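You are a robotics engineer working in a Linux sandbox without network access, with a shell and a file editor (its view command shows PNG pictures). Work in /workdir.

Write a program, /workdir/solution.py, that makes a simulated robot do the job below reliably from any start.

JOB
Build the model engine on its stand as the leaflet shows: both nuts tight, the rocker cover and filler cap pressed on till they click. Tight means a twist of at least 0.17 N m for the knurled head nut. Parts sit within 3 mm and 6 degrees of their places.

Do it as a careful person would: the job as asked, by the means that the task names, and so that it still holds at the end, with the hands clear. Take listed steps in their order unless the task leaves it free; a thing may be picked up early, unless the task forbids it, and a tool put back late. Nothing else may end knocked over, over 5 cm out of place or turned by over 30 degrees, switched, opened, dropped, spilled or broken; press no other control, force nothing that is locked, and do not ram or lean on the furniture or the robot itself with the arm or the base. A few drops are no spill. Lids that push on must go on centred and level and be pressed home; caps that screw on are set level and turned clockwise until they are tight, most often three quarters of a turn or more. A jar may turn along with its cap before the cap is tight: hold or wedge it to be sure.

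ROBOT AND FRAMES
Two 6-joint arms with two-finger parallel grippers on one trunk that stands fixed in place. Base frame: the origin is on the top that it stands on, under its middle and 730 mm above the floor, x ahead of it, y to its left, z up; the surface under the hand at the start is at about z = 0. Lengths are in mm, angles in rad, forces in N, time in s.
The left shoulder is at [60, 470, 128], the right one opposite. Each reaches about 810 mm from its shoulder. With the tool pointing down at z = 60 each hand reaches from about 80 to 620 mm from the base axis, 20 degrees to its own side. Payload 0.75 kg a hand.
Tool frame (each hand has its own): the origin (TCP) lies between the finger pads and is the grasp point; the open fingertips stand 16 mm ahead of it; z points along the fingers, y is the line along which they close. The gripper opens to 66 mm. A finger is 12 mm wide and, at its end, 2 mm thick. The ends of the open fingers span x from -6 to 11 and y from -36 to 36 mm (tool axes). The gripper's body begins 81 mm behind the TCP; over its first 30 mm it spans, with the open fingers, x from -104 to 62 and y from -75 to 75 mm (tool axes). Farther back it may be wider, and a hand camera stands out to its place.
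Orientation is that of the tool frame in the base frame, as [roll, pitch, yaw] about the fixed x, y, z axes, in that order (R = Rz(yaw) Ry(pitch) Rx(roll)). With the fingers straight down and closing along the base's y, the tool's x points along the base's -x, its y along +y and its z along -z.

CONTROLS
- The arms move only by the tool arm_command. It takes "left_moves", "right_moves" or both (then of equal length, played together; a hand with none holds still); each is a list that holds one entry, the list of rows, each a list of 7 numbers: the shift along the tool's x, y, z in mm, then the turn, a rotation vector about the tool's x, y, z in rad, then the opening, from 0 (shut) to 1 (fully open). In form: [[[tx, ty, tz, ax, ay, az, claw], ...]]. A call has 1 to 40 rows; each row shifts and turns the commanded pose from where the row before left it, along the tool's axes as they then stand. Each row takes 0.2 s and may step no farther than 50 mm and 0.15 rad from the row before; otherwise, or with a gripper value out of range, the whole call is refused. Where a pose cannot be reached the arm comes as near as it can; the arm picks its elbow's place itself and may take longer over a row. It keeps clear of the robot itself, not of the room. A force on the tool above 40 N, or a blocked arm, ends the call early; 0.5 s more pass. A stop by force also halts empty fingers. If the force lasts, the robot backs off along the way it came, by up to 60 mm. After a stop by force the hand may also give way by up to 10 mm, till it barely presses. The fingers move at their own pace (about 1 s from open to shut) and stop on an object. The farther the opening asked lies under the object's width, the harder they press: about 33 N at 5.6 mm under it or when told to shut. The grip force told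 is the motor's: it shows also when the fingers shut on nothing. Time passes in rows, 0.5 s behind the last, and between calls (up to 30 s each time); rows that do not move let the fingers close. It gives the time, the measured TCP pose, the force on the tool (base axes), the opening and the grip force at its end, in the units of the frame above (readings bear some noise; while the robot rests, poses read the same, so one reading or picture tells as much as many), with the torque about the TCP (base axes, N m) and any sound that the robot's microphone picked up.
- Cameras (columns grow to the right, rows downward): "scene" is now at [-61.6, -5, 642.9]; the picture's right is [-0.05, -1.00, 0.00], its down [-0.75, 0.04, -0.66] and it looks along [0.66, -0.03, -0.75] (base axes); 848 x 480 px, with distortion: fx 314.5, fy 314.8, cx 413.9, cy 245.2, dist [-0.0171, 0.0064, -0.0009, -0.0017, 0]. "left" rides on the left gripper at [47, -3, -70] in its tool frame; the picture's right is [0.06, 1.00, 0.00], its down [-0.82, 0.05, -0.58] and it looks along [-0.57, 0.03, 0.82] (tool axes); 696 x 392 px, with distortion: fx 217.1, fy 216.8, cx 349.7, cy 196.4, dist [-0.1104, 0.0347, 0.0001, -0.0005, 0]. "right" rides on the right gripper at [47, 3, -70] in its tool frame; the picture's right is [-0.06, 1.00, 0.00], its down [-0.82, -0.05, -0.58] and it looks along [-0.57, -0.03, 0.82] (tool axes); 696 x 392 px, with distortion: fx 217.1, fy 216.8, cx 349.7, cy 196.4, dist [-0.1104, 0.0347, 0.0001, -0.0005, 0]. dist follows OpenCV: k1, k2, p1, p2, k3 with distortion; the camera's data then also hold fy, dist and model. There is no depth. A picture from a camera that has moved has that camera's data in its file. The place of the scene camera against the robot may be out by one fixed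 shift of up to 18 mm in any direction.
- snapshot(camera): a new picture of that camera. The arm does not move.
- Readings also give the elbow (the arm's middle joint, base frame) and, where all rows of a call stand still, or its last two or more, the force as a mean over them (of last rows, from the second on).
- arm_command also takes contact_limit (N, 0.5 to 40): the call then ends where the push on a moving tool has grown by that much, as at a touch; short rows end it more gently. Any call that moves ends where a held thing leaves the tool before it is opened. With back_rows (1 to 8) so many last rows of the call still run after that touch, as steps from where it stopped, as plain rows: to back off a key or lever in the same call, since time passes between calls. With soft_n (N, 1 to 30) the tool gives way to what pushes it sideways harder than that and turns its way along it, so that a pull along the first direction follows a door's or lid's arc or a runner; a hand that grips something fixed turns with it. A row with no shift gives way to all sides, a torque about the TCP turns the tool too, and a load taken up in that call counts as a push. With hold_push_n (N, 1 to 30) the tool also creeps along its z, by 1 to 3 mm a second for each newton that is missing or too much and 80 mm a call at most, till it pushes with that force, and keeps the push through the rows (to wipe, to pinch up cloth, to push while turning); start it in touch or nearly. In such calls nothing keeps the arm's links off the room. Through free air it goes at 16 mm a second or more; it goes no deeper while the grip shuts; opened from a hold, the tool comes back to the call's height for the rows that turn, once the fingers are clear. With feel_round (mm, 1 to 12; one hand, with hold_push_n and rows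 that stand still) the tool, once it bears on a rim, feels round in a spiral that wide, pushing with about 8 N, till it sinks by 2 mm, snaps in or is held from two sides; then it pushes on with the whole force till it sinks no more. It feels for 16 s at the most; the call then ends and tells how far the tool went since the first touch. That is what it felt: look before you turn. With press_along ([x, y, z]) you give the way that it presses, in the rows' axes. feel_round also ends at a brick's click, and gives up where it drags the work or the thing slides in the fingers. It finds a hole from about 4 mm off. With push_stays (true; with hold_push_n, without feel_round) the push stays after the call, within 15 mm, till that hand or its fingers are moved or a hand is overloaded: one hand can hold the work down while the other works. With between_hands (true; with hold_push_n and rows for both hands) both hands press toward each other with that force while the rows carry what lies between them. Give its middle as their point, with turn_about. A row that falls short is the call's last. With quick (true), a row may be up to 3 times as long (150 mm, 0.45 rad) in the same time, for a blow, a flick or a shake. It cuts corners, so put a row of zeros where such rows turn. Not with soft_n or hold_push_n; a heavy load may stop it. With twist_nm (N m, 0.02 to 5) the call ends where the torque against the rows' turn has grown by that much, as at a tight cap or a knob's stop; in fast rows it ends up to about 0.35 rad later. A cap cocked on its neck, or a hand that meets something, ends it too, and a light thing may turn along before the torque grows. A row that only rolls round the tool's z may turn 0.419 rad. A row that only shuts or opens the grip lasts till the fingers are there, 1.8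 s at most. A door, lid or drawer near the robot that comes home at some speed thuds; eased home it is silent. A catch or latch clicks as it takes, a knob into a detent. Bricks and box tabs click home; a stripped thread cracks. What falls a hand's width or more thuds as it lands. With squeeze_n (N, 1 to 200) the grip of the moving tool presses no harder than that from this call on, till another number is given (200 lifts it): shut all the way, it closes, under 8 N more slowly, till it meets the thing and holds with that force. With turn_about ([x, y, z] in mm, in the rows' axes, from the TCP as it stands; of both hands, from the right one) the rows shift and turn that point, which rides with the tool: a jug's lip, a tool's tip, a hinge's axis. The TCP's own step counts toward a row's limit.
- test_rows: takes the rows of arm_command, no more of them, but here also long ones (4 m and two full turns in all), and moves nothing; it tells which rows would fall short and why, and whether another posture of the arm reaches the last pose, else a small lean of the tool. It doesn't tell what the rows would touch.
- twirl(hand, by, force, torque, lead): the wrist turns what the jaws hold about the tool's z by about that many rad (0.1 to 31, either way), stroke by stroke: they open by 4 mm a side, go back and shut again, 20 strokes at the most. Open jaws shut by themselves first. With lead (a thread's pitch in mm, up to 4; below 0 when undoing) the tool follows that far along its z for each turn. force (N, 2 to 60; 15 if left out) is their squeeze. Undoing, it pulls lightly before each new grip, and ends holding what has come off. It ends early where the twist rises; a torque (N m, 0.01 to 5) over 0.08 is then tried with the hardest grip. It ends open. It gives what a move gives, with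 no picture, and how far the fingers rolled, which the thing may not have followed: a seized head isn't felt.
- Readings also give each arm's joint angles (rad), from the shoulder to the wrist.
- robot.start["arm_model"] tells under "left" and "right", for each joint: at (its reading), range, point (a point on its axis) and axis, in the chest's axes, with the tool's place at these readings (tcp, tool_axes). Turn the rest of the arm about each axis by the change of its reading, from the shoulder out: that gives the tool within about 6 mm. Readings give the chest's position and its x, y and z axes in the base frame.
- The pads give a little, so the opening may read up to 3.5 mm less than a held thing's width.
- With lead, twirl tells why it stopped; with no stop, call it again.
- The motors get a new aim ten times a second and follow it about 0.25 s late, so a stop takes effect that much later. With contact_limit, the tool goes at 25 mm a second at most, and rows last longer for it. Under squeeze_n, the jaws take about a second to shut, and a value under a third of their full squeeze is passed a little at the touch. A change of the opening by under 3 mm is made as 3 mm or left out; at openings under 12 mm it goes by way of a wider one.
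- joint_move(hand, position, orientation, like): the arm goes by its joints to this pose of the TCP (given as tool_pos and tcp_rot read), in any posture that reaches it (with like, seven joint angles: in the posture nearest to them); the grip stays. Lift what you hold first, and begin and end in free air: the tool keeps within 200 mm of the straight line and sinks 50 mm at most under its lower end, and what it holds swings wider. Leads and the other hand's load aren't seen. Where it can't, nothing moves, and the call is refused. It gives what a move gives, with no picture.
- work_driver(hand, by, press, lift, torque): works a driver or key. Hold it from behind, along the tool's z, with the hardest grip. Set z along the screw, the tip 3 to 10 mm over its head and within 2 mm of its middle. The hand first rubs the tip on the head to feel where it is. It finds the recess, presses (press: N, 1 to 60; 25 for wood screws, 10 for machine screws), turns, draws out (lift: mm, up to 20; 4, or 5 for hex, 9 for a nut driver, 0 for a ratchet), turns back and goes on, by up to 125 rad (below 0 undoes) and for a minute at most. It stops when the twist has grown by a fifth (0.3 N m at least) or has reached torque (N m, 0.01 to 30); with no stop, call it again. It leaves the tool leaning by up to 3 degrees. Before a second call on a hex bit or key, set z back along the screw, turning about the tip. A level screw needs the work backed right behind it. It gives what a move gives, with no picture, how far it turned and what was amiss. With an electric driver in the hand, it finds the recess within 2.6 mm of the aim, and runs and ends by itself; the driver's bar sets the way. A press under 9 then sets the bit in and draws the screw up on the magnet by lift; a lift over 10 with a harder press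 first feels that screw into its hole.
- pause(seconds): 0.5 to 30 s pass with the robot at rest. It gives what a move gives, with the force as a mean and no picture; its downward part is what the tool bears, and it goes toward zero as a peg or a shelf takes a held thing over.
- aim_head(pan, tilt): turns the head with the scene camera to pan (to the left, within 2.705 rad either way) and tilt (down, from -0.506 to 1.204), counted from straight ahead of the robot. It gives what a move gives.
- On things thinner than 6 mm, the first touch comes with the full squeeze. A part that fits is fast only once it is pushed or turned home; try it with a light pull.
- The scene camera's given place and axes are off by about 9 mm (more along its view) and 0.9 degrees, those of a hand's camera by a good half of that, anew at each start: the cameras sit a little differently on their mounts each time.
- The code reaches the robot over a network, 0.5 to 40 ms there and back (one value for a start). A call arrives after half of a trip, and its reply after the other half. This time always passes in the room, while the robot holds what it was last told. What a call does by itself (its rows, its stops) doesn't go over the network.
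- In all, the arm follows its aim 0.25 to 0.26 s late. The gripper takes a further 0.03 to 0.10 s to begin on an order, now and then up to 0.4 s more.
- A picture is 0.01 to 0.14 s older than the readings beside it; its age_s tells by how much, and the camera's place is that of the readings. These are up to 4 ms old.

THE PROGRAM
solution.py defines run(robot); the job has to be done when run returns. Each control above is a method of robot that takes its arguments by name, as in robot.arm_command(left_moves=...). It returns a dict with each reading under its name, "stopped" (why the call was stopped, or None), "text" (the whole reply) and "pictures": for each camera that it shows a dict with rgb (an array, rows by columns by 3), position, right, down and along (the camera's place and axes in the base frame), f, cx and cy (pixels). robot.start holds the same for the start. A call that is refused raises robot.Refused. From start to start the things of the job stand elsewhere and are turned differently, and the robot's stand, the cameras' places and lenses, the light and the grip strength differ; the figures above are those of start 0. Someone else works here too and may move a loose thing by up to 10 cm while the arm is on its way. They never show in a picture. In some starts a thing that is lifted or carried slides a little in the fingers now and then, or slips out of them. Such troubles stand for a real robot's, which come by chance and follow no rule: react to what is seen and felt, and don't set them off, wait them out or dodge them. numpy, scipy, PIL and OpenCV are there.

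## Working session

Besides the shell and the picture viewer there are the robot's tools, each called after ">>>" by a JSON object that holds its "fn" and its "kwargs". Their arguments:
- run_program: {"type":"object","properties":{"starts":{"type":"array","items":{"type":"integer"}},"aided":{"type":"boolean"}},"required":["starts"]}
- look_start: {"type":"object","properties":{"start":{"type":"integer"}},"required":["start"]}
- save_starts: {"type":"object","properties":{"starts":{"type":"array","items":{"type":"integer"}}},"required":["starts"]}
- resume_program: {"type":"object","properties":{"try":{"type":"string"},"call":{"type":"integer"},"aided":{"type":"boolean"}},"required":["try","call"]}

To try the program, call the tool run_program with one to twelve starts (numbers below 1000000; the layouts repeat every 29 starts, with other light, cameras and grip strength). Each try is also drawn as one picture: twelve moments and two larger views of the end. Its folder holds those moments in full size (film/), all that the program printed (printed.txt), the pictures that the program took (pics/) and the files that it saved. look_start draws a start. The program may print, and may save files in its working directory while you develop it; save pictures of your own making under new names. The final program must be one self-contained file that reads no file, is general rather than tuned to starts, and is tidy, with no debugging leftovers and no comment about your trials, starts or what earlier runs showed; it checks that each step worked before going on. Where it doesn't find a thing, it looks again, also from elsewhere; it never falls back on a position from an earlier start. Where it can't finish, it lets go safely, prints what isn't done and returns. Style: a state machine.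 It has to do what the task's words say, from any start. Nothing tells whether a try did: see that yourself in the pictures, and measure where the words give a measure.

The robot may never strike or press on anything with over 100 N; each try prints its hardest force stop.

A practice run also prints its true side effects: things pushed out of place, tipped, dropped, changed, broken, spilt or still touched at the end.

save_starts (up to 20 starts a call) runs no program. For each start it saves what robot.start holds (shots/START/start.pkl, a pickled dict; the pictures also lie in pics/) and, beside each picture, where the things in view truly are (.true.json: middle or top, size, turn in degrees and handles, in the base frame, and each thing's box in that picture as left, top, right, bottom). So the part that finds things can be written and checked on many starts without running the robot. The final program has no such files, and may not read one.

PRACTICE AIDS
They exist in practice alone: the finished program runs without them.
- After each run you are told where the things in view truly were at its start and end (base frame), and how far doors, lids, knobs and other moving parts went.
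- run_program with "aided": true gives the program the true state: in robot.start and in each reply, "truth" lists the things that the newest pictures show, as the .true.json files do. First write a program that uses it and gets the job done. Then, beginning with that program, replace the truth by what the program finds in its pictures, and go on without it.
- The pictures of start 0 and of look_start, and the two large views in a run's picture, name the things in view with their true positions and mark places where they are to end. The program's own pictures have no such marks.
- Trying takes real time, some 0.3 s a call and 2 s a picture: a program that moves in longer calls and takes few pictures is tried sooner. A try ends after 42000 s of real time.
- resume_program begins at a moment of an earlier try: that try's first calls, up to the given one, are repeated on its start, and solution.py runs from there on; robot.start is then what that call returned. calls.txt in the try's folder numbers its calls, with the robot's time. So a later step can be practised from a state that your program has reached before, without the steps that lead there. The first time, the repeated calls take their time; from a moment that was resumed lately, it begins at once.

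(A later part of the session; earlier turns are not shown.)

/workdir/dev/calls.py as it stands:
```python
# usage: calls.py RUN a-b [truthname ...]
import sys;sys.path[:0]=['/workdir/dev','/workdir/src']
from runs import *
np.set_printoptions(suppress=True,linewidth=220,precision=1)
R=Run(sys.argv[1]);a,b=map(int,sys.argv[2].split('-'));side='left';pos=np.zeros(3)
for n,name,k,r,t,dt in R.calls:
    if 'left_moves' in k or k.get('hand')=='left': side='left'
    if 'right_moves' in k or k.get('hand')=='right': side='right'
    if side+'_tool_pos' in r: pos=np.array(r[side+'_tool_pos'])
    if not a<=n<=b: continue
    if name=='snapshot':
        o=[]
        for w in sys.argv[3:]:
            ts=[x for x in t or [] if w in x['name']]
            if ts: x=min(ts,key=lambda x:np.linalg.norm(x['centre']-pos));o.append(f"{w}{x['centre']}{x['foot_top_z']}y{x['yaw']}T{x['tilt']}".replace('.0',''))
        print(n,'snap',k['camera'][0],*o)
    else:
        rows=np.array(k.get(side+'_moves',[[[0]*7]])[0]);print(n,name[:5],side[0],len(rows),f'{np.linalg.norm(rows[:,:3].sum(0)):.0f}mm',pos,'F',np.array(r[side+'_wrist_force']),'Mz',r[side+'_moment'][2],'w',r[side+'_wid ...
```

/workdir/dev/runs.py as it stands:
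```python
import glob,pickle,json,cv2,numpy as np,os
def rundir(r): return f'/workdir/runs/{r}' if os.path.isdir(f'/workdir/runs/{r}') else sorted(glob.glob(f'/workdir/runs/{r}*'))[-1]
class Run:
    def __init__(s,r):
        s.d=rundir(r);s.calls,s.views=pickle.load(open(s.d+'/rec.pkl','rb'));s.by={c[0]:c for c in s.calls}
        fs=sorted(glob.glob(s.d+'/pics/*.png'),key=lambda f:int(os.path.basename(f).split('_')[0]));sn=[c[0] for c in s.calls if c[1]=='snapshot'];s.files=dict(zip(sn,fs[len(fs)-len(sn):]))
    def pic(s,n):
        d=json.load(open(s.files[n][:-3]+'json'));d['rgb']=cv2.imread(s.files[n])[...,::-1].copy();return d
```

View /workdir/runs/041_start143/film.png

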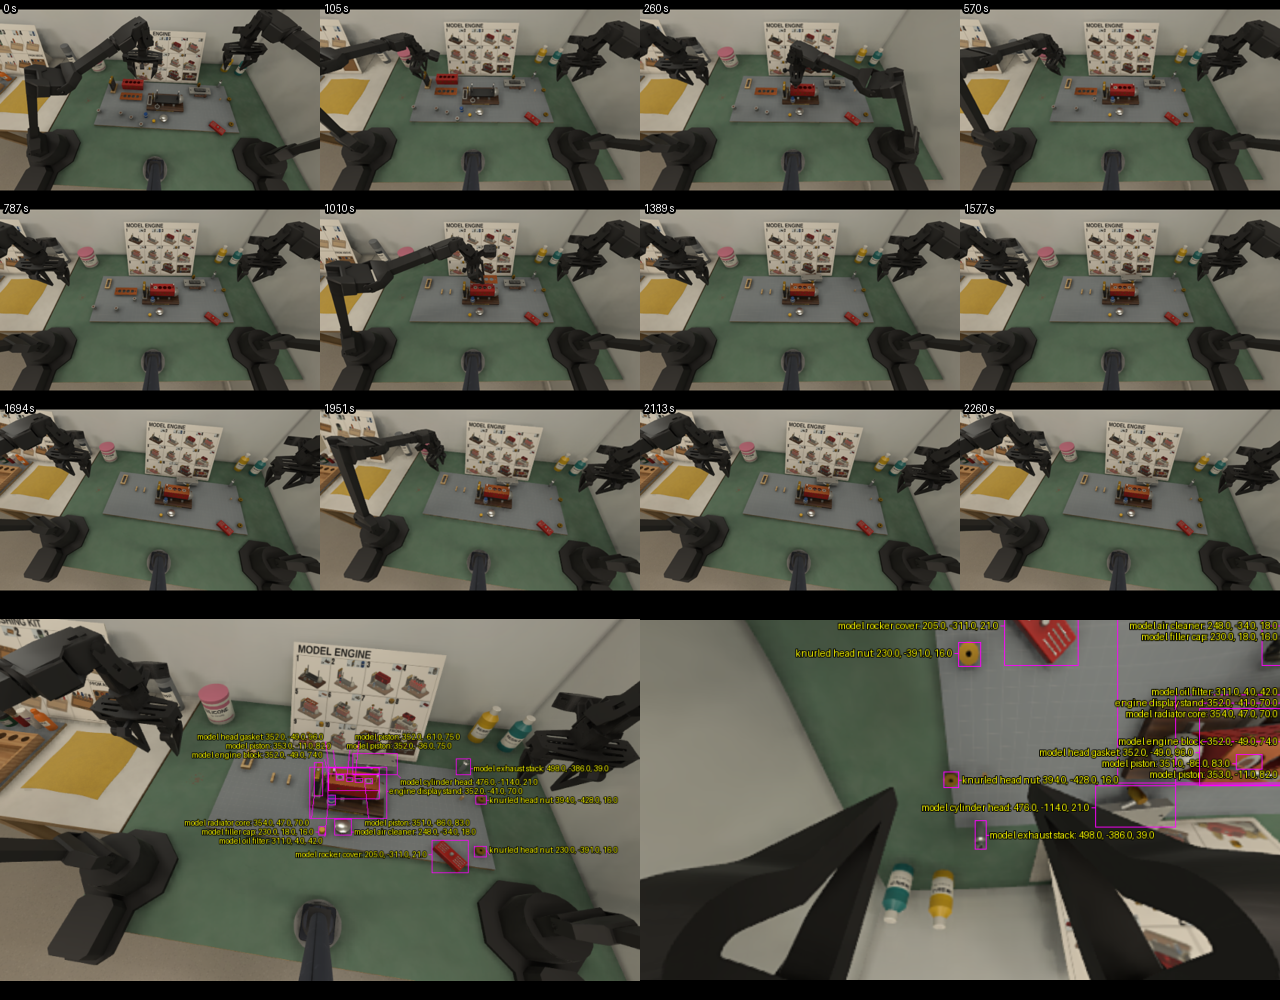

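```bash
cd /workdir && python3 dev/calls.py 041_start143 749-768 "cylinder head"; cat src/k_scout.py
```

```text
749 arm_c l 16 437mm [269.3 377.9 231.5] F [ 2.3 -1.   1.3] Mz -0.03 w 59.6  
750 arm_c r 16 220mm [ 444.8 -260.    98.1] F [-4.4 -3.6  0.1] Mz 0.06 w 33.0  
751 snap r cylinder head[449, -255, 28][9, 47]y-91T0
752 arm_c r 3 31mm [ 445.1 -259.8   72.4] F [ 0.7 -0.2  1.1] Mz 0.06 w 33.0  
753 snap r cylinder head[449, -255, 28][9, 47]y-91T0
754 arm_c r 4 18mm [ 445.3 -260.    54.7] F [ 1.  -0.2  2.3] Mz 0.01 w 33.0  
755 snap r cylinder head[449, -255, 28][9, 47]y-91T0
756 arm_c r 4 8mm [ 444.1 -258.4   47. ] F [0.2 0.4 1.3] Mz 0.01 w 33.0  
757 arm_c r 2 8mm [ 443.2 -259.1   47.1] F [-3.3 -1.6  0.5] Mz 0.07 w 22.3  
758 snap r cylinder head[448, -256, 28][9, 47]y-91T0
759 arm_c r 6 43mm [ 442.2 -259.1   80.7] F [ 1.1 -0.3 -3.2] Mz 0.06 w 22.3  
760 snap r cylinder head[447, -256, 62][42, 81]y-91T0
761 arm_c r 11 249mm [354.2 -61.6 197.2] F [-0.3 -0.3  0. ] Mz 0.06 w 0.0  stopped in row 10 (right hand): the held thing lef
762 pause r 1 0mm [354.2 -61.6 197.2] F [ 0.7 -0.1 -0.5] Mz 0.03 w 0.0  
from j_plan import *
# ----------------------------------------------------------------------------
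# Looking about: the survey, the arms' calibration, and the search for parts
# ----------------------------------------------------------------------------


@dataclass(eq=False)
class Lead:
    """Something unexplained, and from where it was seen."""
    strength: float
    place: np.ndarray
    eye: np.ndarray

    def as_top_of(self, kind):
        """Where a tall part's middle is, if its top was all that showed."""
        ray = self.eye - self.place
        return self.place + ray / ray[2] * (BOARD_TOP + kind.height - self.place[2]) - kind.height / 2 * Z


class Scout:
    def __init__(self, world):
        self.world, self.leads, self.blanks, self.doubtful = world, [], [], {}
        self.unseen = np.ones(CELLS.shape[:2], np.float32)

    def missing(self, large=False):
        parts = [part for part in [self.world.stand] + self.world.parts if not part.found]
        return list(dict.fromkeys(part.kind for part in parts if not large or part.kind.ways != ROUND))

    def sought(self):
        return list(dict.fromkeys(self.missing() + [part.kind for part in self.doubtful]))

    def vacancy(self, sighting):
        """The part that a sighting may be: a missing one, or else one that was seen far less clearly."""
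        parts = [part for part in [self.world.stand] + self.world.parts if not part.found]
        parts += [part for part in sorted(self.doubtful, key=self.doubtful.get)
                  if self.doubtful[part] < sighting.merit - 0.1]
        return next((part for part in parts if part.kind is sighting.kind), None)

    def adopt(self, view, sighting):
        world, part, sigma = self.world, self.vacancy(sighting), sighting.sigma
        self.doubtful.pop(part, None)
        overlooked = length(sighting.middle - part.middle) < 5 and sighting.world[:3, 2] @ part.world[:3, 2] > 0.85
        part.need = max(part.need - 0.07, 0.26) if overlooked else Part.need
        if np.ptp(world.floor_at(apply(sighting.world, 1.2 * part.kind.shape.corners))):
            sigma = np.hypot(sigma, spread(3 if part.kind.ways == ROUND else 1.5, (1.2, 1.2, 0)))
        if enter(view, part, sighting.world, sigma):
            if sighting.merit < 0.5:
                self.doubtful[part] = sighting.merit
            into = inverse(part.world)
            self.leads = [lead for lead in self.leads if not part.kind.shape.hides(
                apply(into, [lead.place + 15 * unit(lead.place - lead.eye)]), apply(into, lead.eye), 6)[0]]
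        return part

    def survey(self, pan):
        """Finds the board, the leaflet and the large parts with the scene camera."""
        world = self.world
        world.robot.aim_head(pan=pan, tilt=1.0)
        data = world.robot.snapshot(camera='scene')['pictures']['scene']
        world.scene.put(GROUND, camera_pose(data), spread((11, 10, 13), 0.85))
        view = View(world, world.scene, data)
        if not (view.track(world.board) if world.board.found else find_board(view)):
            return
        find_leaflet(view)
        for part in world.present():
            if part.kind.ways != ROUND:
                view.track(part)
        self.find_large(view)

    def find_large(self, view):
        for kind in sorted(self.missing(True), key=lambda kind: -kind.size):
            finder, sightings = Finder(view), []
            for _, place in finder.spots(np.clip(0.7 * kind.size, 28, 50))[:14]:
                sightings += finder.sight([kind], place)
                if any(sighting.merit > 0.75 for sighting in sightings):
                    break
            best = max(sightings, key=lambda sighting: sighting.merit, default=None)
            if best and best.merit > 0.42:
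                self.adopt(view, best)

    def calibrate(self, arm):
        """Learns an arm's errors by looking at known parts in several postures; tells in how many it saw them."""
        world, shoulder, seen = self.world, arm.linkage.shoulder, 0
        near = min((part for part in world.present() if part.name in ('stand', 'block', 'head')),
                   key=lambda part: length(part.middle - shoulder))
        for part, turn, lean, height in ((near, -70, 0, 150), (near, 60, 0, 135), (world.stand, 100, 25, 190),
                                         (world.stand, 0, 20, 190), (world.stand, -100, 25, 190)):
            out = unit((part.middle - shoulder) * (1, 1, 0))
            axes = rot(bearing(out) * Z) @ rot(-lean * DEG * Y) @ rot(turn * DEG * Z) @ DOWN
            place = part.middle * (1, 1, 0) + height * (Z - 0.7 * np.tan(lean * DEG) * out)
            fly(world, arm, lifted(arm, pose(place, axes)))
            seen += any(fit.good for fit in world.look(arm, (part, SHIFTED)).fits.values())
            if not turn:
                world.check_mount(arm, world.robot.snapshot(camera=arm.side)['pictures'][arm.side])
        return seen

    def note(self, finder):
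        """Keeps what a picture leaves unexplained, and what it shows to be bare."""
        self.unseen *= 1 - finder.bare() * (0.6 if finder.view.camera is self.world.scene else 0.9)
        for strength, place in finder.spots(20):
            if all(length(place - old) > 18 for old in self.blanks + [lead.place for lead in self.leads]):
                self.leads.append(Lead(strength, place, finder.eye[:3, 3]))

    def notice_absent(self, view):
        """Takes a loose part as missing where a picture should show it well and does not."""
        absent = [part for part, fit in view.fits.items() if part in self.world.present() and not part.mounted
                  and fit.count > 100 and fit.share < 0.2]
        for part in absent:
            part.found = False
        return bool(absent)

    def overview(self):
        park(self.world)
        view = self.world.look(None, (self.world.board, None))
        self.notice_absent(view)
        self.find_large(view)
        self.note(Finder(view))

    def search(self, most):
        """Inspects so many places at most, till no part is missing, and all clear leads while one is in doubt."""
        self.leads, self.blanks, self.doubtful, overviews = [], [], {}, 0
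        self.unseen[:] = 1
        for _ in range(most + 1 + most // 5):
            if not self.missing() and not (self.doubtful and self.clear_leads()):
                break
            if len(self.blanks) >= 5 * overviews:
                self.overview()
                overviews += 1
            else:
                self.inspect(self.next_lead())

    def clear_leads(self):
        return [lead for lead in self.leads if lead.strength > 0.2]

    def next_lead(self):
        """The clear lead nearest to where a part was lost; failing that, the place that has been seen least."""
        world = self.world
        lost = next((part.middle for part in world.parts if not part.found and part.local[:3, 3].any()), 3000 * Y)
        if clear := self.clear_leads():
            return min(clear, key=lambda lead: length((lead.place - lost)[:2]) - 300 * min(lead.strength, 0.35))
        cells = apply(world.board.world, CELLS)
        beyond = np.maximum((np.abs(CELLS[..., :2]) - BOARD_HALF).max(2), 0)
        chance = self.unseen * (Relief(world).clearance(cells) > 8) * np.exp(-(beyond / 70) ** 2)
        chance *= 1 + 4 * np.exp(-(length((cells - lost)[..., :2]) / 100) ** 2)
        chance = cv2.GaussianBlur(chance, (0, 0), 12 / CELL)
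        faint = max(self.leads, key=lambda lead: lead.strength, default=None)
        if faint and faint.strength > 0.25 * chance.max():
            return faint
        place = cells[np.unravel_index(chance.argmax(), chance.shape)]
        return Lead(0, place, place + Z)

    def inspect(self, lead):
        """Looks at a place, from several sides where in doubt, and adopts the missing part that is there."""
        world, place, finders, guesses, best = self.world, lead.place, [], [], None
        self.leads = [other for other in self.leads if length(other.place - place) > 10]
        self.unseen[length(apply(world.board.world, CELLS) - place) < 20] *= 0.3
        crowded = any(length(other.place - place) < 90 for other in self.clear_leads())
        tallest = max(kind.height for kind in self.sought())
        for least, margin in ((0.55, 0.12), (0.36, 0.06), (0.31, 0)):
            lowest = 55 if best and best.kind.height < 40 and not crowded else max(85, tallest + 25)
            view = visit(world, place, (world.board, None), lowest=lowest, unlike=[old.eye[:3, 3] for old in finders])
            if not view:
                break
            if self.notice_absent(view):
                self.leads.append(lead)
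                return self.overview()
            finder = Finder(view)
            finders.append(finder)
            spots = [spot for _, spot in finder.spots(20) if length(spot - place) < 35]
            spot = next((spot for spot in spots if length(spot - place) < 25), spots[0] if spots else place)
            guesses += distinct(finder.sight_near(self.sought(), spot))[:5]
            for kind in self.sought():
                if kind.height > 40 and all(guess.merit < 0.45 for guess in guesses):
                    guesses += [guess for guess in finder.sight([kind], lead.as_top_of(kind)) if guess.merit > 0.36]
            guesses = ranked([agreed(finders, guess) for guess in guesses]) if finders[1:] else best_first(guesses)
            if not guesses or (guesses[0].merit < 0.3 and not spots):
                break
            best = guesses[0]
            rivals = [guess.merit for guess in guesses
                      if length(guess.middle - best.middle) < 15 and not guess.rests_like(best)]
            print('   sight', [(g.kind.name, round(tilt_of(g.world) / DEG), round(float(g.merit), 2)) for g in guesses[:4]])  # DEBUG
            if best.merit >= max(least, max(rivals, default=0) + margin) and (best.sigma is LEVEL or finders[1:]):
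                if self.vacancy(best) and self.adopt(view, best).found:
                    return self.note(Finder(view))
            if best.merit > 0.36:
                place = np.r_[best.middle[:2], place[2]]
        self.blanks.append(lead.place)
        for finder in finders[:1]:
            self.note(finder)


def agreed(finders, guess):
    """A sighting as several pictures rate it together."""
    verdicts = [finder.judge(guess, 3) for finder in finders]
    return replace(verdicts[-1], merit=np.mean([verdict.merit for verdict in verdicts]),
                   span=sum(verdict.span for verdict in verdicts))Traceback (most recent call last):
  File "/workdir/dev/calls.py", line 18, in <module>
    rows=np.array(k.get(side+'_moves',[[[0]*7]])[0]);print(n,name[:5],side[0],len(rows),f'{np.linalg.norm(rows[:,:3].sum(0)):.0f}mm',pos,'F',np.array(r[side+'_wrist_force']),'Mz',r[side+'_moment'][2],'w',r[side+'_width'],r.get('heard') or '',(r['stopped'] or '')[:50])
                                                                                                                                                      ~^^^^^^^^^^^^^^^^^^^^^
KeyError: 'right_wrist_force'
```

```bash
cd /workdir && cat src/i_finding.py
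```

```text
from h_world import *
# ----------------------------------------------------------------------------
# Finding the board and the parts without knowing where they are
# ----------------------------------------------------------------------------

BOARD_GRID = lattice(np.arange(-150, 151, 10), np.arange(-370, 371, 10), [BOARD_TOP])
CELL = 2.0
CELLS = lattice(np.arange(-280, 261, CELL), np.arange(-490, 491, CELL), [14]).reshape(-1, 491, 3)
LEVEL, LYING, LOOSE = spread((20, 20, 0.4), (0.2, 0.2, 8)), spread((1.5, 20, 20), (12, 2, 0.1)), spread((20, 20, 3), 8)


def find_board(view):
    """The board is the grey rectangle that has the green table all round it."""
    picture, board = view.picture, view.world.board
    into = inverse(view.camera.world)
    xs, ys = np.arange(60, 680, 4), np.arange(-600, 560, 4)
    colour = sample(picture.rgb, picture.project(apply(into, lattice(xs, ys, [BOARD_TOP]))).reshape(len(xs), -1, 2))
    green = colour @ np.float32([-0.5, 1, -0.5]) / (colour.sum(2) + 20)
    green = np.clip(green, *np.percentile(green, (25, 75)))
    best = []
    for turn in np.arange(-12, 13) * DEG:
        cells = apply(spin(-turn), lattice(np.arange(-220, 221, 4), np.arange(-420, 421, 4), [0]))
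        outside = (np.abs(cells[:, :2]) - BOARD_HALF).max(1).reshape(111, -1)
        pattern = np.sign(outside) * (np.abs(outside) < 22)
        pattern -= np.abs(pattern) * pattern.sum() / np.abs(pattern).sum()
        _, score, _, (j, i) = cv2.minMaxLoc(cv2.matchTemplate(green.astype('f4'), pattern.astype('f4'), cv2.TM_CCORR))
        best.append((score, turn, xs[i] + 220, ys[j] + 420))
    _, turn, x, y = max(best)
    board.put(GROUND, pose((x, y, 0)) @ spin(turn), spread((14, 14, 0.1), (0.01, 0.01, 1.5)))
    board.found = view.track(board)
    return board.found


def find_leaflet(view):
    """The leaflet stands somewhere behind the board."""
    leaflet = view.world.leaflet

    def put_at(aside):
        leaflet.put(view.world.board, pose((178, aside, 0)), spread((14, 22, 1), (0.1, 1, 2)))
        return view.match(leaflet).share

    put_at(max(range(-200, 201, 50), key=put_at))
    view.track(leaflet)


def enter(view, part, seen, sigma):
    """Puts a part into the belief at the pose where a picture shows it."""
    belief = view.world.belief
    part.put(GROUND, seen, sigma)
    part.mounted = False
    relative, slope = part.seen_from(view.camera)
    fit = view.fits[part] = Fit(view.picture, part.shape, relative, slope @ belief.cover @ slope.T, relative,
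                                view.others(part), (4, 3, 2, 1.5))
    part.found = bool(fit.share > 0.3)
    if part.found:
        belief.update(slope, fit.weight, fit.pull)
    return part.found


@dataclass
class Sighting:
    merit: float
    kind: Kind
    world: np.ndarray
    sigma: np.ndarray
    odds: float
    span: float = 0.0   # how many pixels of edge it explains

    @property
    def middle(self):
        return apply(self.world, self.kind.height / 2 * Z)

    def rests_like(self, other):
        return self.kind is other.kind and self.world[:3, 2] @ other.world[:3, 2] >= 0.85


class Finder:
    """Explains the sharp edges in a picture that belong to nothing known as missing parts."""

    def __init__(self, view):
        self.view, self.world, self.picture, self.eye = view, view.world, view.picture, view.camera.world
        world, picture, board = self.world, self.picture, self.world.board.world
        self.into, self.others = inverse(self.eye), view.others(None)
        grid = apply(self.into @ board, BOARD_GRID)
        grid = grid[picture.shows(grid)]
        if len(grid) > 300:
            world.whites[view.camera] = np.median(sample(picture.rgb, picture.project(grid)[None])[0], 0) + 1
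        self.white = world.whites.get(view.camera, np.full(3, 100.0))
        self.scale = picture.focal[0] / (1.15 * self.eye[2, 3])
        self.known = picture.blocked.copy()
        pieces = [apply(board, corners) for corners in FIXTURES.pieces()] + ROBOT.pieces()
        pieces += [apply(board, lattice((x - 3, x + 3), (y - 3, y + 3), (0, BOARD_TOP)))
                   for x, y in BOARD_HALF * lattice((-1, 1), (-1, 1))]
        for corners in pieces:
            picture.paint(self.known, apply(self.into, corners), round(2.4 + 2 * self.scale))
        for part in world.present():
            self.explain(part)
        self.cells = apply(board, CELLS)
        seen = apply(self.into, self.cells)
        behind = inverse(world.leaflet.world)
        self.pixels = picture.project(seen)
        self.shown = picture.shows(seen) & (length(seen) < 1.7 * self.eye[2, 3] + 20)
        self.shown[self.shown] = ~LEAFLET.shape.hides(apply(behind, self.cells[self.shown]),
                                                      apply(behind, self.eye[:3, 3]), 2 + 3 / self.scale)

    def explain(self, part):
        for corners in part.shape.pieces():
            self.picture.paint(self.known, apply(self.into @ part.world, corners), round(2.4 + 3 * self.scale))

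    def bare(self):
        """The cells of the table that this picture shows."""
        return self.shown & (sample(self.known, self.pixels, cv2.INTER_NEAREST) == 0)

    def spots(self, size):
        """Places round which unexplained edges run in all directions, the clearest first."""
        gx, gy = self.picture.slope(1)
        xx, xy, yy = ((a * b).sum(2) for a, b in ((gx, gx), (gx, gy), (gy, gy)))
        sharp = np.sqrt(xx + yy) + 1e-6
        weight = np.clip(sharp - max(0.15, 3 * np.median(sharp)), 0, 1) / sharp ** 2 * (self.known == 0)
        xx, xy, yy = (cv2.GaussianBlur(sample(weight * t, self.pixels) * self.bare(), (0, 0), 0.45 * size / CELL)
                      for t in (xx, xy, yy))
        odd, spots = (xx + yy - np.hypot(xx - yy, 2 * xy)) * np.sqrt(self.scale), []
        peaks = odd * (odd == cv2.dilate(odd, np.ones((7, 7))))
        while len(spots) < 40 and peaks.max() > 0.06:
            column, row = cv2.minMaxLoc(peaks)[3]
            spots.append((float(peaks.max()), self.cells[row, column]))
            cv2.circle(peaks, (column, row), round(size / CELL), 0, -1)
        return spots

    def on_level(self, pixel, height):
        """Where the ray through a pixel meets a level plane."""
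        ray = self.eye[:3, :3] @ self.picture.rays(pixel)[0]
        return self.eye[:3, 3] + ray * (height - self.eye[2, 3]) / min(ray[2], -0.01)

    def attitudes(self, kind, place):
        """The ways in which a part may rest near a place: axes, how firmly they are known, and how likely."""
        headings = [0] if kind.ways == ROUND else np.arange(0, 360 / kind.ways, 7.5) * DEG
        ways = [(rot(heading * Z), LEVEL, 1.0) for heading in headings]
        out, beyond = self.world.edge_near(place)
        if kind.ways == ROUND:
            for heading in np.arange(0, 360, 20) * DEG:
                toppled = np.cos(heading) > 0.7 and beyond > 0
                ways += [(rot((bearing(out) + heading) * Z) @ rot(90 * DEG * Y), LYING, 0.98 if toppled else 0.88)]
            ways += [(rot(np.pi * Y), LEVEL, 0.9)]
        if abs(beyond) < kind.size + 8 and kind.height < 20 and kind.name != 'gasket':
            tilts = (12, 26, 40, 54) if kind.ways == ROUND else (8, 18)
            ways += [(rot(tilt * DEG * cross(Z, out)) @ rot((bearing(out) + heading) * Z), LOOSE, 0.93)
                     for tilt in tilts for heading in headings]
        return ways

    def rested(self, kind, axes, pixel):
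        """The pose with these axes that rests on the board or the table, with its middle at a pixel."""
        bulk = (kind.shape.corners - kind.height / 2 * Z) @ axes.T
        height, slanted = BOARD_TOP / 2 - bulk[:, 2].min(), 0.03 < abs(axes[2, 2]) < 0.998
        for _ in range(2):
            under = self.world.floor_at(self.on_level(pixel, height) + bulk * (1 if slanted else 0.5))
            height = (under - bulk[:, 2]).max() + {'gasket': RISERS, 'stand': FEET}.get(kind.name, 0)
        return pose(self.on_level(pixel, height), axes) @ pose(-kind.height / 2 * Z)

    def tint_match(self, kind, relative):
        """How well the colours at a pose are those of a kind, from 0 to 1."""
        paints = kind.shape_at(self.eye @ relative).paints
        points = apply(relative, paints[:, :3])
        shown = ((unit(points) * (paints[:, 3:6] @ relative[:3, :3].T)).sum(1) < -0.25) & self.picture.shows(points)
        if not shown.any():
            return 0.7
        colour = sample(self.picture.rgb, self.picture.project(points[shown])[None])[0] / self.white + 0.01
        chroma, tint = colour / colour.sum(1)[:, None] - 1 / 3, paints[shown, 6:]
        alike = np.exp(-(length(unit(chroma) - unit(tint)) / 0.5) ** 2)
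        alike *= np.clip(length(chroma) / (0.35 * length(tint) + 1e-9), 0, 1)
        alike = np.where(tint.any(1), alike, np.exp(-(length(chroma) / 0.08) ** 2))
        return np.maximum(alike, 0.7 * ((colour * self.white).min(1) > 200)).mean()

    def rib_match(self, kind, ribs, relative):
        """Tells the ends of a lying part apart: 1 where the shade changes more at its ribs than at the other end."""
        if ribs is None:
            return 1.0
        facing = 6.5 * apply(spin(bearing(inverse(relative)[:3, 3])), ring(18)[np.arange(-2, 3)])
        low, high = (sample(self.picture.rgb, self.picture.project(apply(relative, facing + zs[:, None, None] * Z)))
                     for zs in np.r_[ribs, kind.height - ribs] + [[-0.8], [0.8]])
        here, there = np.abs(high - low).reshape(2, -1).mean(1) + 2
        return min(1.0, here / (1.6 * there))

    def judge(self, guess, turning=10):
        """Draws a guessed sighting onto the picture, turning it by about so many degrees at most, and rates it."""
        kind, start = guess.kind, self.into @ guess.world
        shape = kind.shape_at(guess.world)
        doubt = np.diag(np.minimum(np.hypot(guess.sigma, spread(2, 0.7)), spread(5, turning)) ** 2)
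        fit = Fit(self.picture, shape, start, doubt, start, self.others, (4, 3, 3, 2, 1.5))
        if not fit.share:
            return replace(guess, merit=0.0, span=0.0)
        whole = fit.count / fit.outline.facing
        looks = self.tint_match(kind, fit.relative) * self.rib_match(kind, shape.ribs, fit.relative)
        turn = rotvec(start[:3, :3].T @ fit.relative[:3, :3]) * (guess.sigma[3:] > 3 * DEG)
        middle = self.picture.project(apply(fit.relative, kind.height / 2 * Z))
        gaps = np.minimum(length(np.diff(fit.outline.pixels, axis=0)), 2.5 * fit.outline.scale[1:])
        return replace(guess, merit=fit.share * guess.odds * np.sqrt(looks * whole), span=gaps @ fit.hits[1:],
                       world=self.rested(kind, guess.world[:3, :3] @ rot(turn), middle))

    def sight(self, kinds, place):
        """The best explanations of what shows at a place."""
        trials, sightings = [], []
        pixel = self.picture.project(apply(self.into, place))
        scale = self.picture.focal[0] / length(place - self.eye[:3, 3])
        for kind in kinds:
            radius = (0.8 * max(kind.size, kind.height / 2) + 8) * scale
            step = max(2.0, 2 * scale, radius / 14)
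            shifts = lattice(*[np.arange(-radius, radius + 1, step)] * 2)
            shifts = shifts[length(shifts) <= 1.05 * radius]
            for axes, sigma, odds in self.attitudes(kind, place):
                outline = Outline(self.picture, kind.shape_at(axes), self.into @ self.rested(kind, axes, pixel), ())
                if len(outline.points) >= 30:
                    pick = np.unique(np.linspace(0, len(outline.points) - 1, 50).astype(int))
                    scores = outline.scores(outline.pixels[pick] + shifts[:, None], pick, round(step / 2))
                    guess = self.rested(kind, axes, pixel + shifts[scores.argmax()])
                    tint = 0.2 + 0.8 * np.sqrt(self.tint_match(kind, self.into @ guess))
                    trials.append(Sighting(scores.max() * odds * tint, kind, guess, sigma, odds))
        trials = best_first(trials)
        for kind in kinds:
            sightings += [self.judge(trial) for trial in [trial for trial in trials if trial.kind is kind][:6]
                          if trial.merit > max(0.6 * trials[0].merit, 0.15)]
        return sightings

    def sight_near(self, kinds, place):
        """The best explanations first, sought once more round the best one where that lies off the place."""
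        sightings = self.sight(kinds, place)
        if sightings and length(((middle := ranked(sightings)[0].middle) - place)[:2]) > 7:
            sightings += self.sight(kinds, middle)
        return ranked(sightings)


def best_first(sightings):
    return sorted(sightings, key=lambda sighting: -sighting.merit)


def ranked(sightings):
    """The best first, where those that explain less of the picture than others count for less."""
    most = max([sighting.span for sighting in sightings], default=0) + 1e-6
    return best_first(replace(sighting, merit=sighting.merit * np.sqrt(sighting.span / most)) for sighting in sightings)


def distinct(sightings):
    """Leaves out those that say the same as an earlier one."""
    return [sighting for i, sighting in enumerate(sightings) if not any(
        sighting.rests_like(other) and length(sighting.middle - other.middle) < 2 for other in sightings[:i])]
```

```bash
cd /workdir && sed -i "s/^    else:$/    elif side+'_wrist_force' in r:/" dev/calls.py && python3 dev/calls.py 041_start143 762-790 "cylinder head" | grep snap; cat dev/mont.py; sed -n '/^def head_shape/,/^def cap_shape/p;/^def radiator_shape/,/^def filter_shape/p;/^def block_shape/,/^def piston_shape/p' src/c_kit.py; sed -n 1,30p src/c_kit.py
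```

```text
769 snap s cylinder head[483, -108, 21][-8, 49]y-100T168
770 snap s cylinder head[483, -108, 21][-8, 49]y-100T168
772 snap r cylinder head[483, -108, 21][-8, 49]y-100T168
774 snap r cylinder head[483, -108, 21][-8, 49]y-100T168
776 snap r cylinder head[483, -108, 21][-8, 49]y-100T168
778 snap r cylinder head[483, -108, 21][-8, 49]y-100T168
780 snap r cylinder head[483, -108, 21][-8, 49]y-100T168
782 snap r cylinder head[483, -108, 21][-8, 49]y-100T168
785 snap l cylinder head[483, -108, 21][-8, 49]y-100T168
788 snap r cylinder head[483, -108, 21][-8, 49]y-100T168
790 snap r cylinder head[483, -108, 21][-8, 49]y-100T168
# mont.py RUN calls... [-s scale] [-c x0,y0,x1,y1] [-n cols]: montage of a run's pictures -> pics/a.png
import sys,glob,cv2,numpy as np
a=sys.argv[1:];opt={}
for k in('-s','-c','-n'):
    if k in a: i=a.index(k);opt[k]=a[i+1];del a[i:i+2]
ims=[]
L=[l.split() for l in open(f'/workdir/runs/{a[0]}/calls.txt')];snaps=[int(l[0]) for l in L if l[-1]=='snapshot']
F=sorted((f for f in glob.glob(f'/workdir/runs/{a[0]}/pics/*.png') if '/000_' not in f),key=lambda f:int(f.split('/')[-1].split('_')[0]));F=dict(zip(snaps[::-1],F[::-1]))
for n in a[1:]:
    for f in [F[int(n)]]:
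        im=cv2.imread(f)
        if '-c' in opt: x0,y0,x1,y1=map(int,opt['-c'].split(','));im=im[y0:y1,x0:x1]
        else: im=cv2.resize(im,(696,392))
        s=float(opt.get('-s',1));im=cv2.resize(im,None,fx=s,fy=s,interpolation=cv2.INTER_CUBIC if s>1 else cv2.INTER_AREA)
        cv2.putText(im,n+f.split('_')[-1][0],(4,14),0,.5,(0,255,255),1);ims.append(im)
c=int(opt.get('-n',2))
while len(ims)%c: ims.append(ims[0]*0)
cv2.imwrite('/workdir/pics/a.png',np.vstack([np.hstack(ims[i:i+c]) for i in range(0,len(ims),c)]))
def block_shape():
    s = Shape()
    s.box(*PLATE, 0, 42)
    s.rectangle(*PLATE, 42, (36, 16), RED)
    s.rectangle(*PLATE, 0.2, (30, 14), RED, 'foot')
    s.uprights(*PLATE, 0, 42, 12, RED)
    for x in BORES:
        s.circle(x, 0, 42, 10.3, 24, DARK)
    for x in STUDS:
        s.circle(x, 0, 42, 3.5, 12, DARK)
    s.patch(lattice((-50, -25, 0, 25, 50), (-19, 19), [42]), Z, SCARLET)
    for side in (-1, 1):
        s.patch(lattice((-50, -25, 0, 25, 50), [26 * side], (8, 34)), side * Y, SCARLET)
    return s


def gasket_shape():
    s = Shape()
    s.box(*PLATE, -0.5, 1.5)
    s.rectangle(*PLATE, 1.5, (36, 16), RED, 'far')
    s.rectangle(*PLATE, 0.5, (36, 16), RED, 'foot')
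    for x in BORES:
        s.circle(x, 0, 1.5, 10.25, 24, ANY)
    for x in STUDS:
        s.circle(x, 0, 1.5, 3.45, 12, ANY)
    s.patch(lattice((-50, -25, 0, 25, 50), (-19, 19), [1.5]), Z, COPPER)
    return s


def head_shape():
def head_shape():
    s = Shape()
    s = Shape()
    s.box(*PLATE, 0, 20)
    s.box(*PLATE, 0, 20)
    s.rectangle(*PLATE, 20, (36, 16), LIGHT)
    s.rectangle(*PLATE, 20, (36, 16), LIGHT)
    s.uprights(*PLATE, 0, 20, 5, ANY)
    s.uprights(*PLATE, 0, 20, 5, ANY)
    s.rectangle(*PLATE, 0, (20, 10), ANY, 'foot')
    s.rectangle(*PLATE, 0, (20, 10), ANY, 'foot')
    for x in STUDS:
    for x in STUDS:
        s.circle(x, 0, 20, 3.55, 14, DARK)
        s.circle(x, 0, 20, 3.55, 14, DARK)
    rail = (-33.4, 33.4, -11.4, 11.4)
    rail = (-33.4, 33.4, -11.4, 11.4)
    s.box(*rail, 19, 27)
    s.box(*rail, 19, 27)
    s.rectangle(*rail, 27, (24, 10), DARK, 'far')
    s.rectangle(*rail, 27, (24, 10), DARK, 'far')
    s.rectangle(*rail, 20, (24, 10), DARK, 'foot')
    s.rectangle(*rail, 20, (24, 10), DARK, 'foot')
    s.drum(0, 44, 9.4, 8, 28)
    s.drum(0, 44, 9.4, 8, 28)
    s.drum(0, 44, 5.3, 27, 38)
    s.drum(0, 44, 5.3, 27, 38)
    s.rod(0, 44, 13, 28, 9.4, 8, YELLOW)
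    s.rod(0, 44, 13, 28, 9.4, 8, YELLOW)
    s.rod(0, 44, 29, 38, 5.3, 4, YELLOW)
    s.rod(0, 44, 29, 38, 5.3, 4, YELLOW)
    s.circle(0, 44, 28, 9.4, 18, YELLOW, 'far')
    s.circle(0, 44, 28, 9.4, 18, YELLOW, 'far')
    s.circle(0, 44, 38, 5.3, 16, ANY)
    s.circle(0, 44, 38, 5.3, 16, ANY)
    s.box(-24, 24, 26, 40, 8, 15)
    s.box(-24, 24, 26, 40, 8, 15)
    s.drum(28, -38.5, 7.7, 3, 15.5)
    s.drum(28, -38.5, 7.7, 3, 15.5)
    s.drum(28, -38.5, 4, 14, 27)
    s.drum(28, -38.5, 4, 14, 27)
    s.rod(28, -38.5, 3, 15.5, 7.7, 5, RED)
    s.rod(28, -38.5, 3, 15.5, 7.7, 5, RED)
    s.circle(28, -38.5, 15.5, 7.7, 18, RED, 'far')
    s.circle(28, -38.5, 15.5, 7.7, 18, RED, 'far')
    s.circle(28, -38.5, 27, 4, 14, ANY)
    s.circle(28, -38.5, 27, 4, 14, ANY)
    s.box(-31, 31, -43, -26, 4, 12)
    s.box(-31, 31, -43, -26, 4, 12)
    s.patch(lattice((-45, 0, 45), (-19, 19), [20]), Z, GREY)
    s.patch(lattice((-45, 0, 45), (-19, 19), [20]), Z, GREY)
    s.patch((0, 44, 28) + 7 * ring(6), Z, BRASS)
    s.patch((0, 44, 28) + 7 * ring(6), Z, BRASS)
    return s
    return s




def cover_shape():
def cover_shape():
    s = Shape()
    s = Shape()
    body = (-39, 39, -17, 17)
    body = (-39, 39, -17, 17)
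    s.box(*body, 0, 17)
    s.box(*body, 0, 17)
    s.rectangle(*body, 17, (30, 14), RED, 'far', 1.5)
    s.rectangle(*body, 17, (30, 14), RED, 'far', 1.5)
    s.rectangle(*body, 0, (30, 14), RED, 'foot', 1.5)
    s.rectangle(*body, 0, (30, 14), RED, 'foot', 1.5)
    s.uprights(*body, 1, 16, 5, RED, 1.5)
    s.uprights(*body, 1, 16, 5, RED, 1.5)
    s.drum(0, 0, 4.3, 16, 23)
    s.drum(0, 0, 4.3, 16, 23)
    s.circle(0, 0, 22.6, 4.3, 16, ANY, 'far')
    s.circle(0, 0, 22.6, 4.3, 16, ANY, 'far')
    s.circle(0, 0, 17, 4.3, 16, ANY, 'band')
    s.circle(0, 0, 17, 4.3, 16, ANY, 'band')
    s.rod(0, 0, 17, 22.6, 4.3, 3, ANY)
    s.rod(0, 0, 17, 22.6, 4.3, 3, ANY)
    s.patch(lattice((-36, -8, 8, 36), (-14, 14), [17]), Z, SCARLET)
    s.patch(lattice((-36, -8, 8, 36), (-14, 14), [17]), Z, SCARLET)
    return s
    return s




def radiator_shape():
def radiator_shape():
def radiator_shape():
    s = Shape()
    s = Shape()
    s = Shape()
    tank, core = (-6.7, 6.7, -28, 28), (-6.1, 6.1, -27.1, 27.1)
    tank, core = (-6.7, 6.7, -28, 28), (-6.1, 6.1, -27.1, 27.1)
    tank, core = (-6.7, 6.7, -28, 28), (-6.1, 6.1, -27.1, 27.1)
    s.box(*tank, 73.5, 86.5)
    s.box(*tank, 73.5, 86.5)
    s.box(*tank, 73.5, 86.5)
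    s.drum(0, 0, 4, 85, 90)
    s.drum(0, 0, 4, 85, 90)
    s.drum(0, 0, 4, 85, 90)
    s.rectangle(*tank, 86.5, (6, 22), YELLOW, 'far', 2)
    s.rectangle(*tank, 86.5, (6, 22), YELLOW, 'far', 2)
    s.rectangle(*tank, 86.5, (6, 22), YELLOW, 'far', 2)
    s.rectangle(*tank, 73.5, (6, 22), YELLOW, 'foot', 2)
    s.rectangle(*tank, 73.5, (6, 22), YELLOW, 'foot', 2)
    s.rectangle(*tank, 73.5, (6, 22), YELLOW, 'foot', 2)
    s.uprights(*tank, 74.5, 85.5, 4, YELLOW, 2)
    s.uprights(*tank, 74.5, 85.5, 4, YELLOW, 2)
    s.uprights(*tank, 74.5, 85.5, 4, YELLOW, 2)
    s.box(*core, 0, 75)
    s.box(*core, 0, 75)
    s.box(*core, 0, 75)
    s.uprights(*core, 13, 73.5, 16, ANY)
    s.uprights(*core, 13, 73.5, 16, ANY)
    s.uprights(*core, 13, 73.5, 16, ANY)
    s.rectangle(*core, 12, (4, 16), BLUE, 'foot')
    s.rectangle(*core, 12, (4, 16), BLUE, 'foot')
    s.rectangle(*core, 12, (4, 16), BLUE, 'foot')
    s.box(*tank, 1, 11)
    s.box(*tank, 1, 11)
    s.box(*tank, 1, 11)
    s.rectangle(*tank, 0, (4, 16), YELLOW, 'foot', 2)
    s.rectangle(*tank, 0, (4, 16), YELLOW, 'foot', 2)
    s.rectangle(*tank, 0, (4, 16), YELLOW, 'foot', 2)
    s.patch(lattice([0], (-22, -11, 11, 22), [86.5]), Z, BRASS)
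    s.patch(lattice([0], (-22, -11, 11, 22), [86.5]), Z, BRASS)
    s.patch(lattice([0], (-22, -11, 11, 22), [86.5]), Z, BRASS)
    return s
    return s
    return s






def piston_shape():
def piston_shape():
def piston_shape():
    s = Shape()
    s = Shape()
    s.drum(0, 0, 10, 0, 23.6)
    s.drum(0, 0, 10, 0, 23.6)
    s.circle(0, 0, 23.4, 5.46, 24, DARK)
    s.circle(0, 0, 23.4, 5.46, 24, DARK)
    s.circle(0, 0, 24, 9.9, 28, ANY, 'far', 1.0)
    s.circle(0, 0, 24, 9.9, 28, ANY, 'far', 1.0)
    s.circle(0, 0, 21.4, 9.9, 24, LIGHT, 'band')
    s.circle(0, 0, 21.4, 9.9, 24, LIGHT, 'band')
    s.rod(0, 0, 1, 23, 9.7, 6, ANY)
    s.rod(0, 0, 1, 23, 9.7, 6, ANY)
    s.circle(0, 0, 0, 9.9, 16, ANY, 'foot', 1.0)
    s.circle(0, 0, 0, 9.9, 16, ANY, 'foot', 1.0)
    s.circle(0, 0, 0, 9.1, 32, LIGHT, 'under')
    s.circle(0, 0, 0, 9.1, 32, LIGHT, 'under')
    s.circle(0, 0, 15.8, 9.9, 16, DARK, 'band')
    s.circle(0, 0, 15.8, 9.9, 16, DARK, 'band')
    s.patch(24 * Z + 2.5 * ring(8), Z, BROWN)
    s.patch(24 * Z + 2.5 * ring(8), Z, BROWN)
    s.sleeve((5, 12), 10, GREY)
    s.sleeve((5, 12), 10, GREY)
    return s
    return s




def crown_shape():
def crown_shape():
    """All that shows of a piston in its bore."""
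    """All that shows of a piston in its bore."""
    s = Shape()
    s = Shape()
    s.drum(0, 0, 10, 0, 23.6)
    s.drum(0, 0, 10, 0, 23.6)
    s.circle(0, 0, 23.4, 5.46, 24, DARK)
    s.circle(0, 0, 23.4, 5.46, 24, DARK)
    return s
    return s




def lying_piston_shape():
def lying_piston_shape():
    """Polished faces that stand upright mirror the table, so a fallen part shows other edges."""
    """Polished faces that stand upright mirror the table, so a fallen part shows other edges."""
    s = Shape()
    s = Shape()
    s.drum(0, 0, 9, 0, 23.6)
    s.drum(0, 0, 9, 0, 23.6)
    s.rod(0, 0, 0, 16, 9.6, 10, LIGHT)
    s.rod(0, 0, 0, 16, 9.6, 10, LIGHT)
    for z, count, ink in ((0.5, 32, LIGHT), (16.2, 20, DARK), (21.5, 20, LIGHT)):
    for z, count, ink in ((0.5, 32, LIGHT), (16.2, 20, DARK), (21.5, 20, LIGHT)):
        s.circle(0, 0, z, 9.5, count, ink, 'band')
        s.circle(0, 0, z, 9.5, count, ink, 'band')
    s.circle(0, 0, 23.5, 9.5, 32, DARK, 'end')
    s.circle(0, 0, 23.5, 9.5, 32, DARK, 'end')
    s.circle(0, 0, 24.1, 5.46, 24, DARK)
    s.circle(0, 0, 24.1, 5.46, 24, DARK)
    s.sleeve((5, 12), 10, GREY)
    s.sleeve((5, 12), 10, GREY)
    s.ribs = np.arange(15.5, 21.5, 0.5)
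    s.ribs = np.arange(15.5, 21.5, 0.5)
    return s
    return s




def filter_shape():
def filter_shape():
    s = Shape()
    s.drum(0, 0, 9.8, 0, 31)
    s.drum(0, 0, 7, 29, 34)
    s.circle(0, 0, 33.7, 9.6, 28, BLUE, 'far', 3.5)
    s.rod(0, 0, 1, 18, 9.6, 8, BLUE)
    s.rod(0, 0, 24.3, 30, 9.6, 4, BLUE)
    s.circle(0, 0, 24.3, 9.7, 24, DARK, 'band')
    s.circle(0, 0, 18.1, 10, 24, LIGHT, 'band')
    s.circle(0, 0, 0.3, 9.6, 24, BLUE, 'foot', 1.0)
    s.patch(34 * Z + 3 * ring(4), Z, NAVY)
    s.sleeve((4, 13, 28), 9.7, NAVY)
    return s


def nut_shape():
    s = Shape()
    s.drum(0, 0, 11.4, 4, 14)
    s.drum(0, 0, 6.5, 0, 6)
    s.circle(0, 0, 14, 11.4, 32, YELLOW, 'far', 0.5)
    s.circle(0, 0, 14, 3.07, 16, DARK)
    s.rod(0, 0, 5, 13, 11.45, 4, YELLOW)
    s.circle(0, 0, 4.1, 11.4, 28, YELLOW, 'foot', 0.5)
    s.circle(0, 0, 0, 3.0, 16, DARK, 'under')
    s.circle(0, 0, 0, 6.5, 16, ANY, 'band')
    s.patch(14 * Z + 8 * ring(6), Z, BRASS)
    s.patch(4 * Z + 9 * ring(6), -Z, BRASS)
    s.sleeve([9], 11.3, BRASS)
    return s


def cap_shape():
from b_shape import *
# ----------------------------------------------------------------------------
# The kit. Each part's origin is the middle of its underside; the stand's lies
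# under the middle of the engine, with x away from the radiator.
# ----------------------------------------------------------------------------

BOARD_TOP, RISERS, FEET = 9.0, 8.5, 4.0
BOARD_HALF = np.array([160.0, 380.0])
STUDS, STUD_TIP = (-56.0, 56.0), 10.5  # the place of each, and the length of its thinner end
BORES = {-37.5: 17.0, -12.5: 10.0, 12.5: 10.0, 37.5: 17.0}  # the place of each, and the height of its floor
PLATE = (-65, 65, -26, 26)
BASE_TOP, DECK_TOP, BLOCK_TOP, GASKET_TOP, HEAD_TOP, STUD_TOP = 16.0, 44.0, 86.0, 87.5, 107.5, 121.0


def board_shape():
    s = Shape()
    s.rectangle(-160, 160, -380, 380, BOARD_TOP, (50, 110), NOT_GREEN)
    return s


def fixtures_shape():
    """What is fixed to the board: the radiator's holder, the gasket's risers and a peg."""
    s = Shape()
    s.box(52, 128, 314, 346, 0, 21)
    for y in (187, 237):
        s.box(12, 48, y - 4, y + 4, 0, BOARD_TOP + RISERS)
    s.drum(44, -329, 7, 0, 23)
    return s
```

```bash
cd /workdir && grep -l "left the tool" runs/*/log.txt | while read f; do d=$(basename $(dirname $f)); echo $d; dev/brief.sh $d | grep "held thing" | cut -c1-170; done
```

```text
017_start14
[74] adiator r2.7 [10,10]  SET_DOWN[85,t186] STOP[86] the held thing left t !!stopped in row 7 (right hand): the held thing left the tool;  RECOVER[86,t188] SEARCH[90,t19
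019_start14
[162] piston l1.2 [10,10] aa !!the piston stuck in its bore RECOVER[196,t297] !!the piston stuck in its bore RECOVER[209,t316] !!the piston stuck in its bore RECOVER[221,
019_start26
[176] piston l2.4 [30,30] a !!the piston stuck in its bore RECOVER[212,t332] !!the piston stuck in its bore RECOVER[226,t352] !!the piston stuck in its bore RECOVER[239,t
020_start23
[410] gasket l0.7 [0,0] aaaaaaaaaaaaaaaaaaaaaaaaaaa !!the gasket would not go onto its seat RECOVER[547,t820]aaaa STOP[578] the held thing left t !!stopped in row 1 (left
020_start26
[415] nut l1.2 [10,10] a........ CRASH !!stopped in row 14 (left hand): the force on the tool passed i RECOVER[483,t713]. STOP[494] the held thing left t Ttighten[0.0,np.
021_start26
[415] nut l1.2 [10,10] aaaaaaaaaaaaaaaaaaaaaaaaaaa.,.,,.,,.,.,.,.,., STOP[576] the held thing left t,, T0.23,0.27,0.32,0.33][1. -0.4 2.9 -0. 0.3]
023_start26
[493] nut r1.7 [20,20] aa RIM1.2 aaa end 6.5 [0.4 0.6] 1.6.,.,,,,,.,,,,,. !!the hand did not come free of the nut RECOVER[559,t857].,,,,,.,,,,,.,,,,,.,,,,, STOP[604] the 
030_start113
[120] adiator r0.5 [1,1]  STOP[131] the held thing left t !!stopped in row 6 (right hand): the held thing left the tool;  RECOVER[131,t210] SEARCH[135,t215]+
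033_start112
[307] gasket l1.5 [10,10] aaaaaaa STOP[361] the held thing left t !!stopped in row 4 (left hand): the held thing left the tool; t RECOVER[361,t392] |0.85 |0.85
033_start113
[30] block l2.1 [20,20]  STOP[40] the held thing left t !!stopped in row 6 (left hand): the held thing left the tool; t RECOVER[40,t72]+
[275] gasket l1.7 [20,20] aaaaaaaaaaaaaaaaaaaaaaaaaaaaa RIM1.2 aa end 9.2 [-0.6 9.4 -0.1] 0.1 RIM-25.8 aaaaaa RIM17.6 aaa RIM9.3 aaa RIM1.6 aaaa RIM13.8 a RIM0.6 aaaaaa R
036_start127
[543] gasket l2.2 [30,30]  STOP[556] the held thing left t !!stopped in row 9 (left hand): the held thing left the tool; t RECOVER[556,t553] SEARCH[560,t558]+ !!the gaske
040_start119
[405] gasket l1.7 [20,20]  STOP[416] the held thing left t !!stopped in row 6 (left hand): the held thing left the tool; t RECOVER[416,t546] SEARCH[421,t552]+
040_start140
[779] nut r0.7 [0,0] aa end 7.1 [0.1 0.7] 0.1.,,.,,.,,,,.,,.,.,.,.,,., STOP[878] the held thing left t, T0.2,0.23,0.24,0.26] |0.75
041_start127
[146] block l3.0 [30,30]  STOP[157] the held thing left t !!stopped in row 6 (left hand): the held thing left the tool; t RECOVER[157,t231] SEARCH[162,t237]+
[615] nut r1.2 [10,10] aa RIM1.5 a RIM0.3 a end 6.3 [0.5 0.4] 0.0.,.,,.,.,,.,,.,,.,.,., STOP[728] the held thing left t, T0.11,0.23,0.25,0.26] |0.74
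[978] cleaner r1.0 [10,10]  THUD !!stopped in row 8 (right hand): the held thing left the tool;  RECOVER[990,t1148] SEARCH[995,t1153]i+
041_start143
[748] head r0.9 [0,0]  STOP[761] the held thing left t !!stopped in row 10 (right hand): the held thing left the tool; RECOVER[761,t1059] SEARCH[766,t1064]iiiiiiiiiiiiiii
041_start149
[93]  filter l1.9 [20,20]  STOP[107] the held thing left t !!stopped in row 4 (left hand): the held thing left the tool; t RECOVER[107,t161] |0.54 |0.57
[212] piston r0.7 [1,0]  STOP[225] the held thing left t !!stopped in row 7 (right hand): the held thing left the tool;  RECOVER[225,t243] SEARCH[230,t248]i+
```

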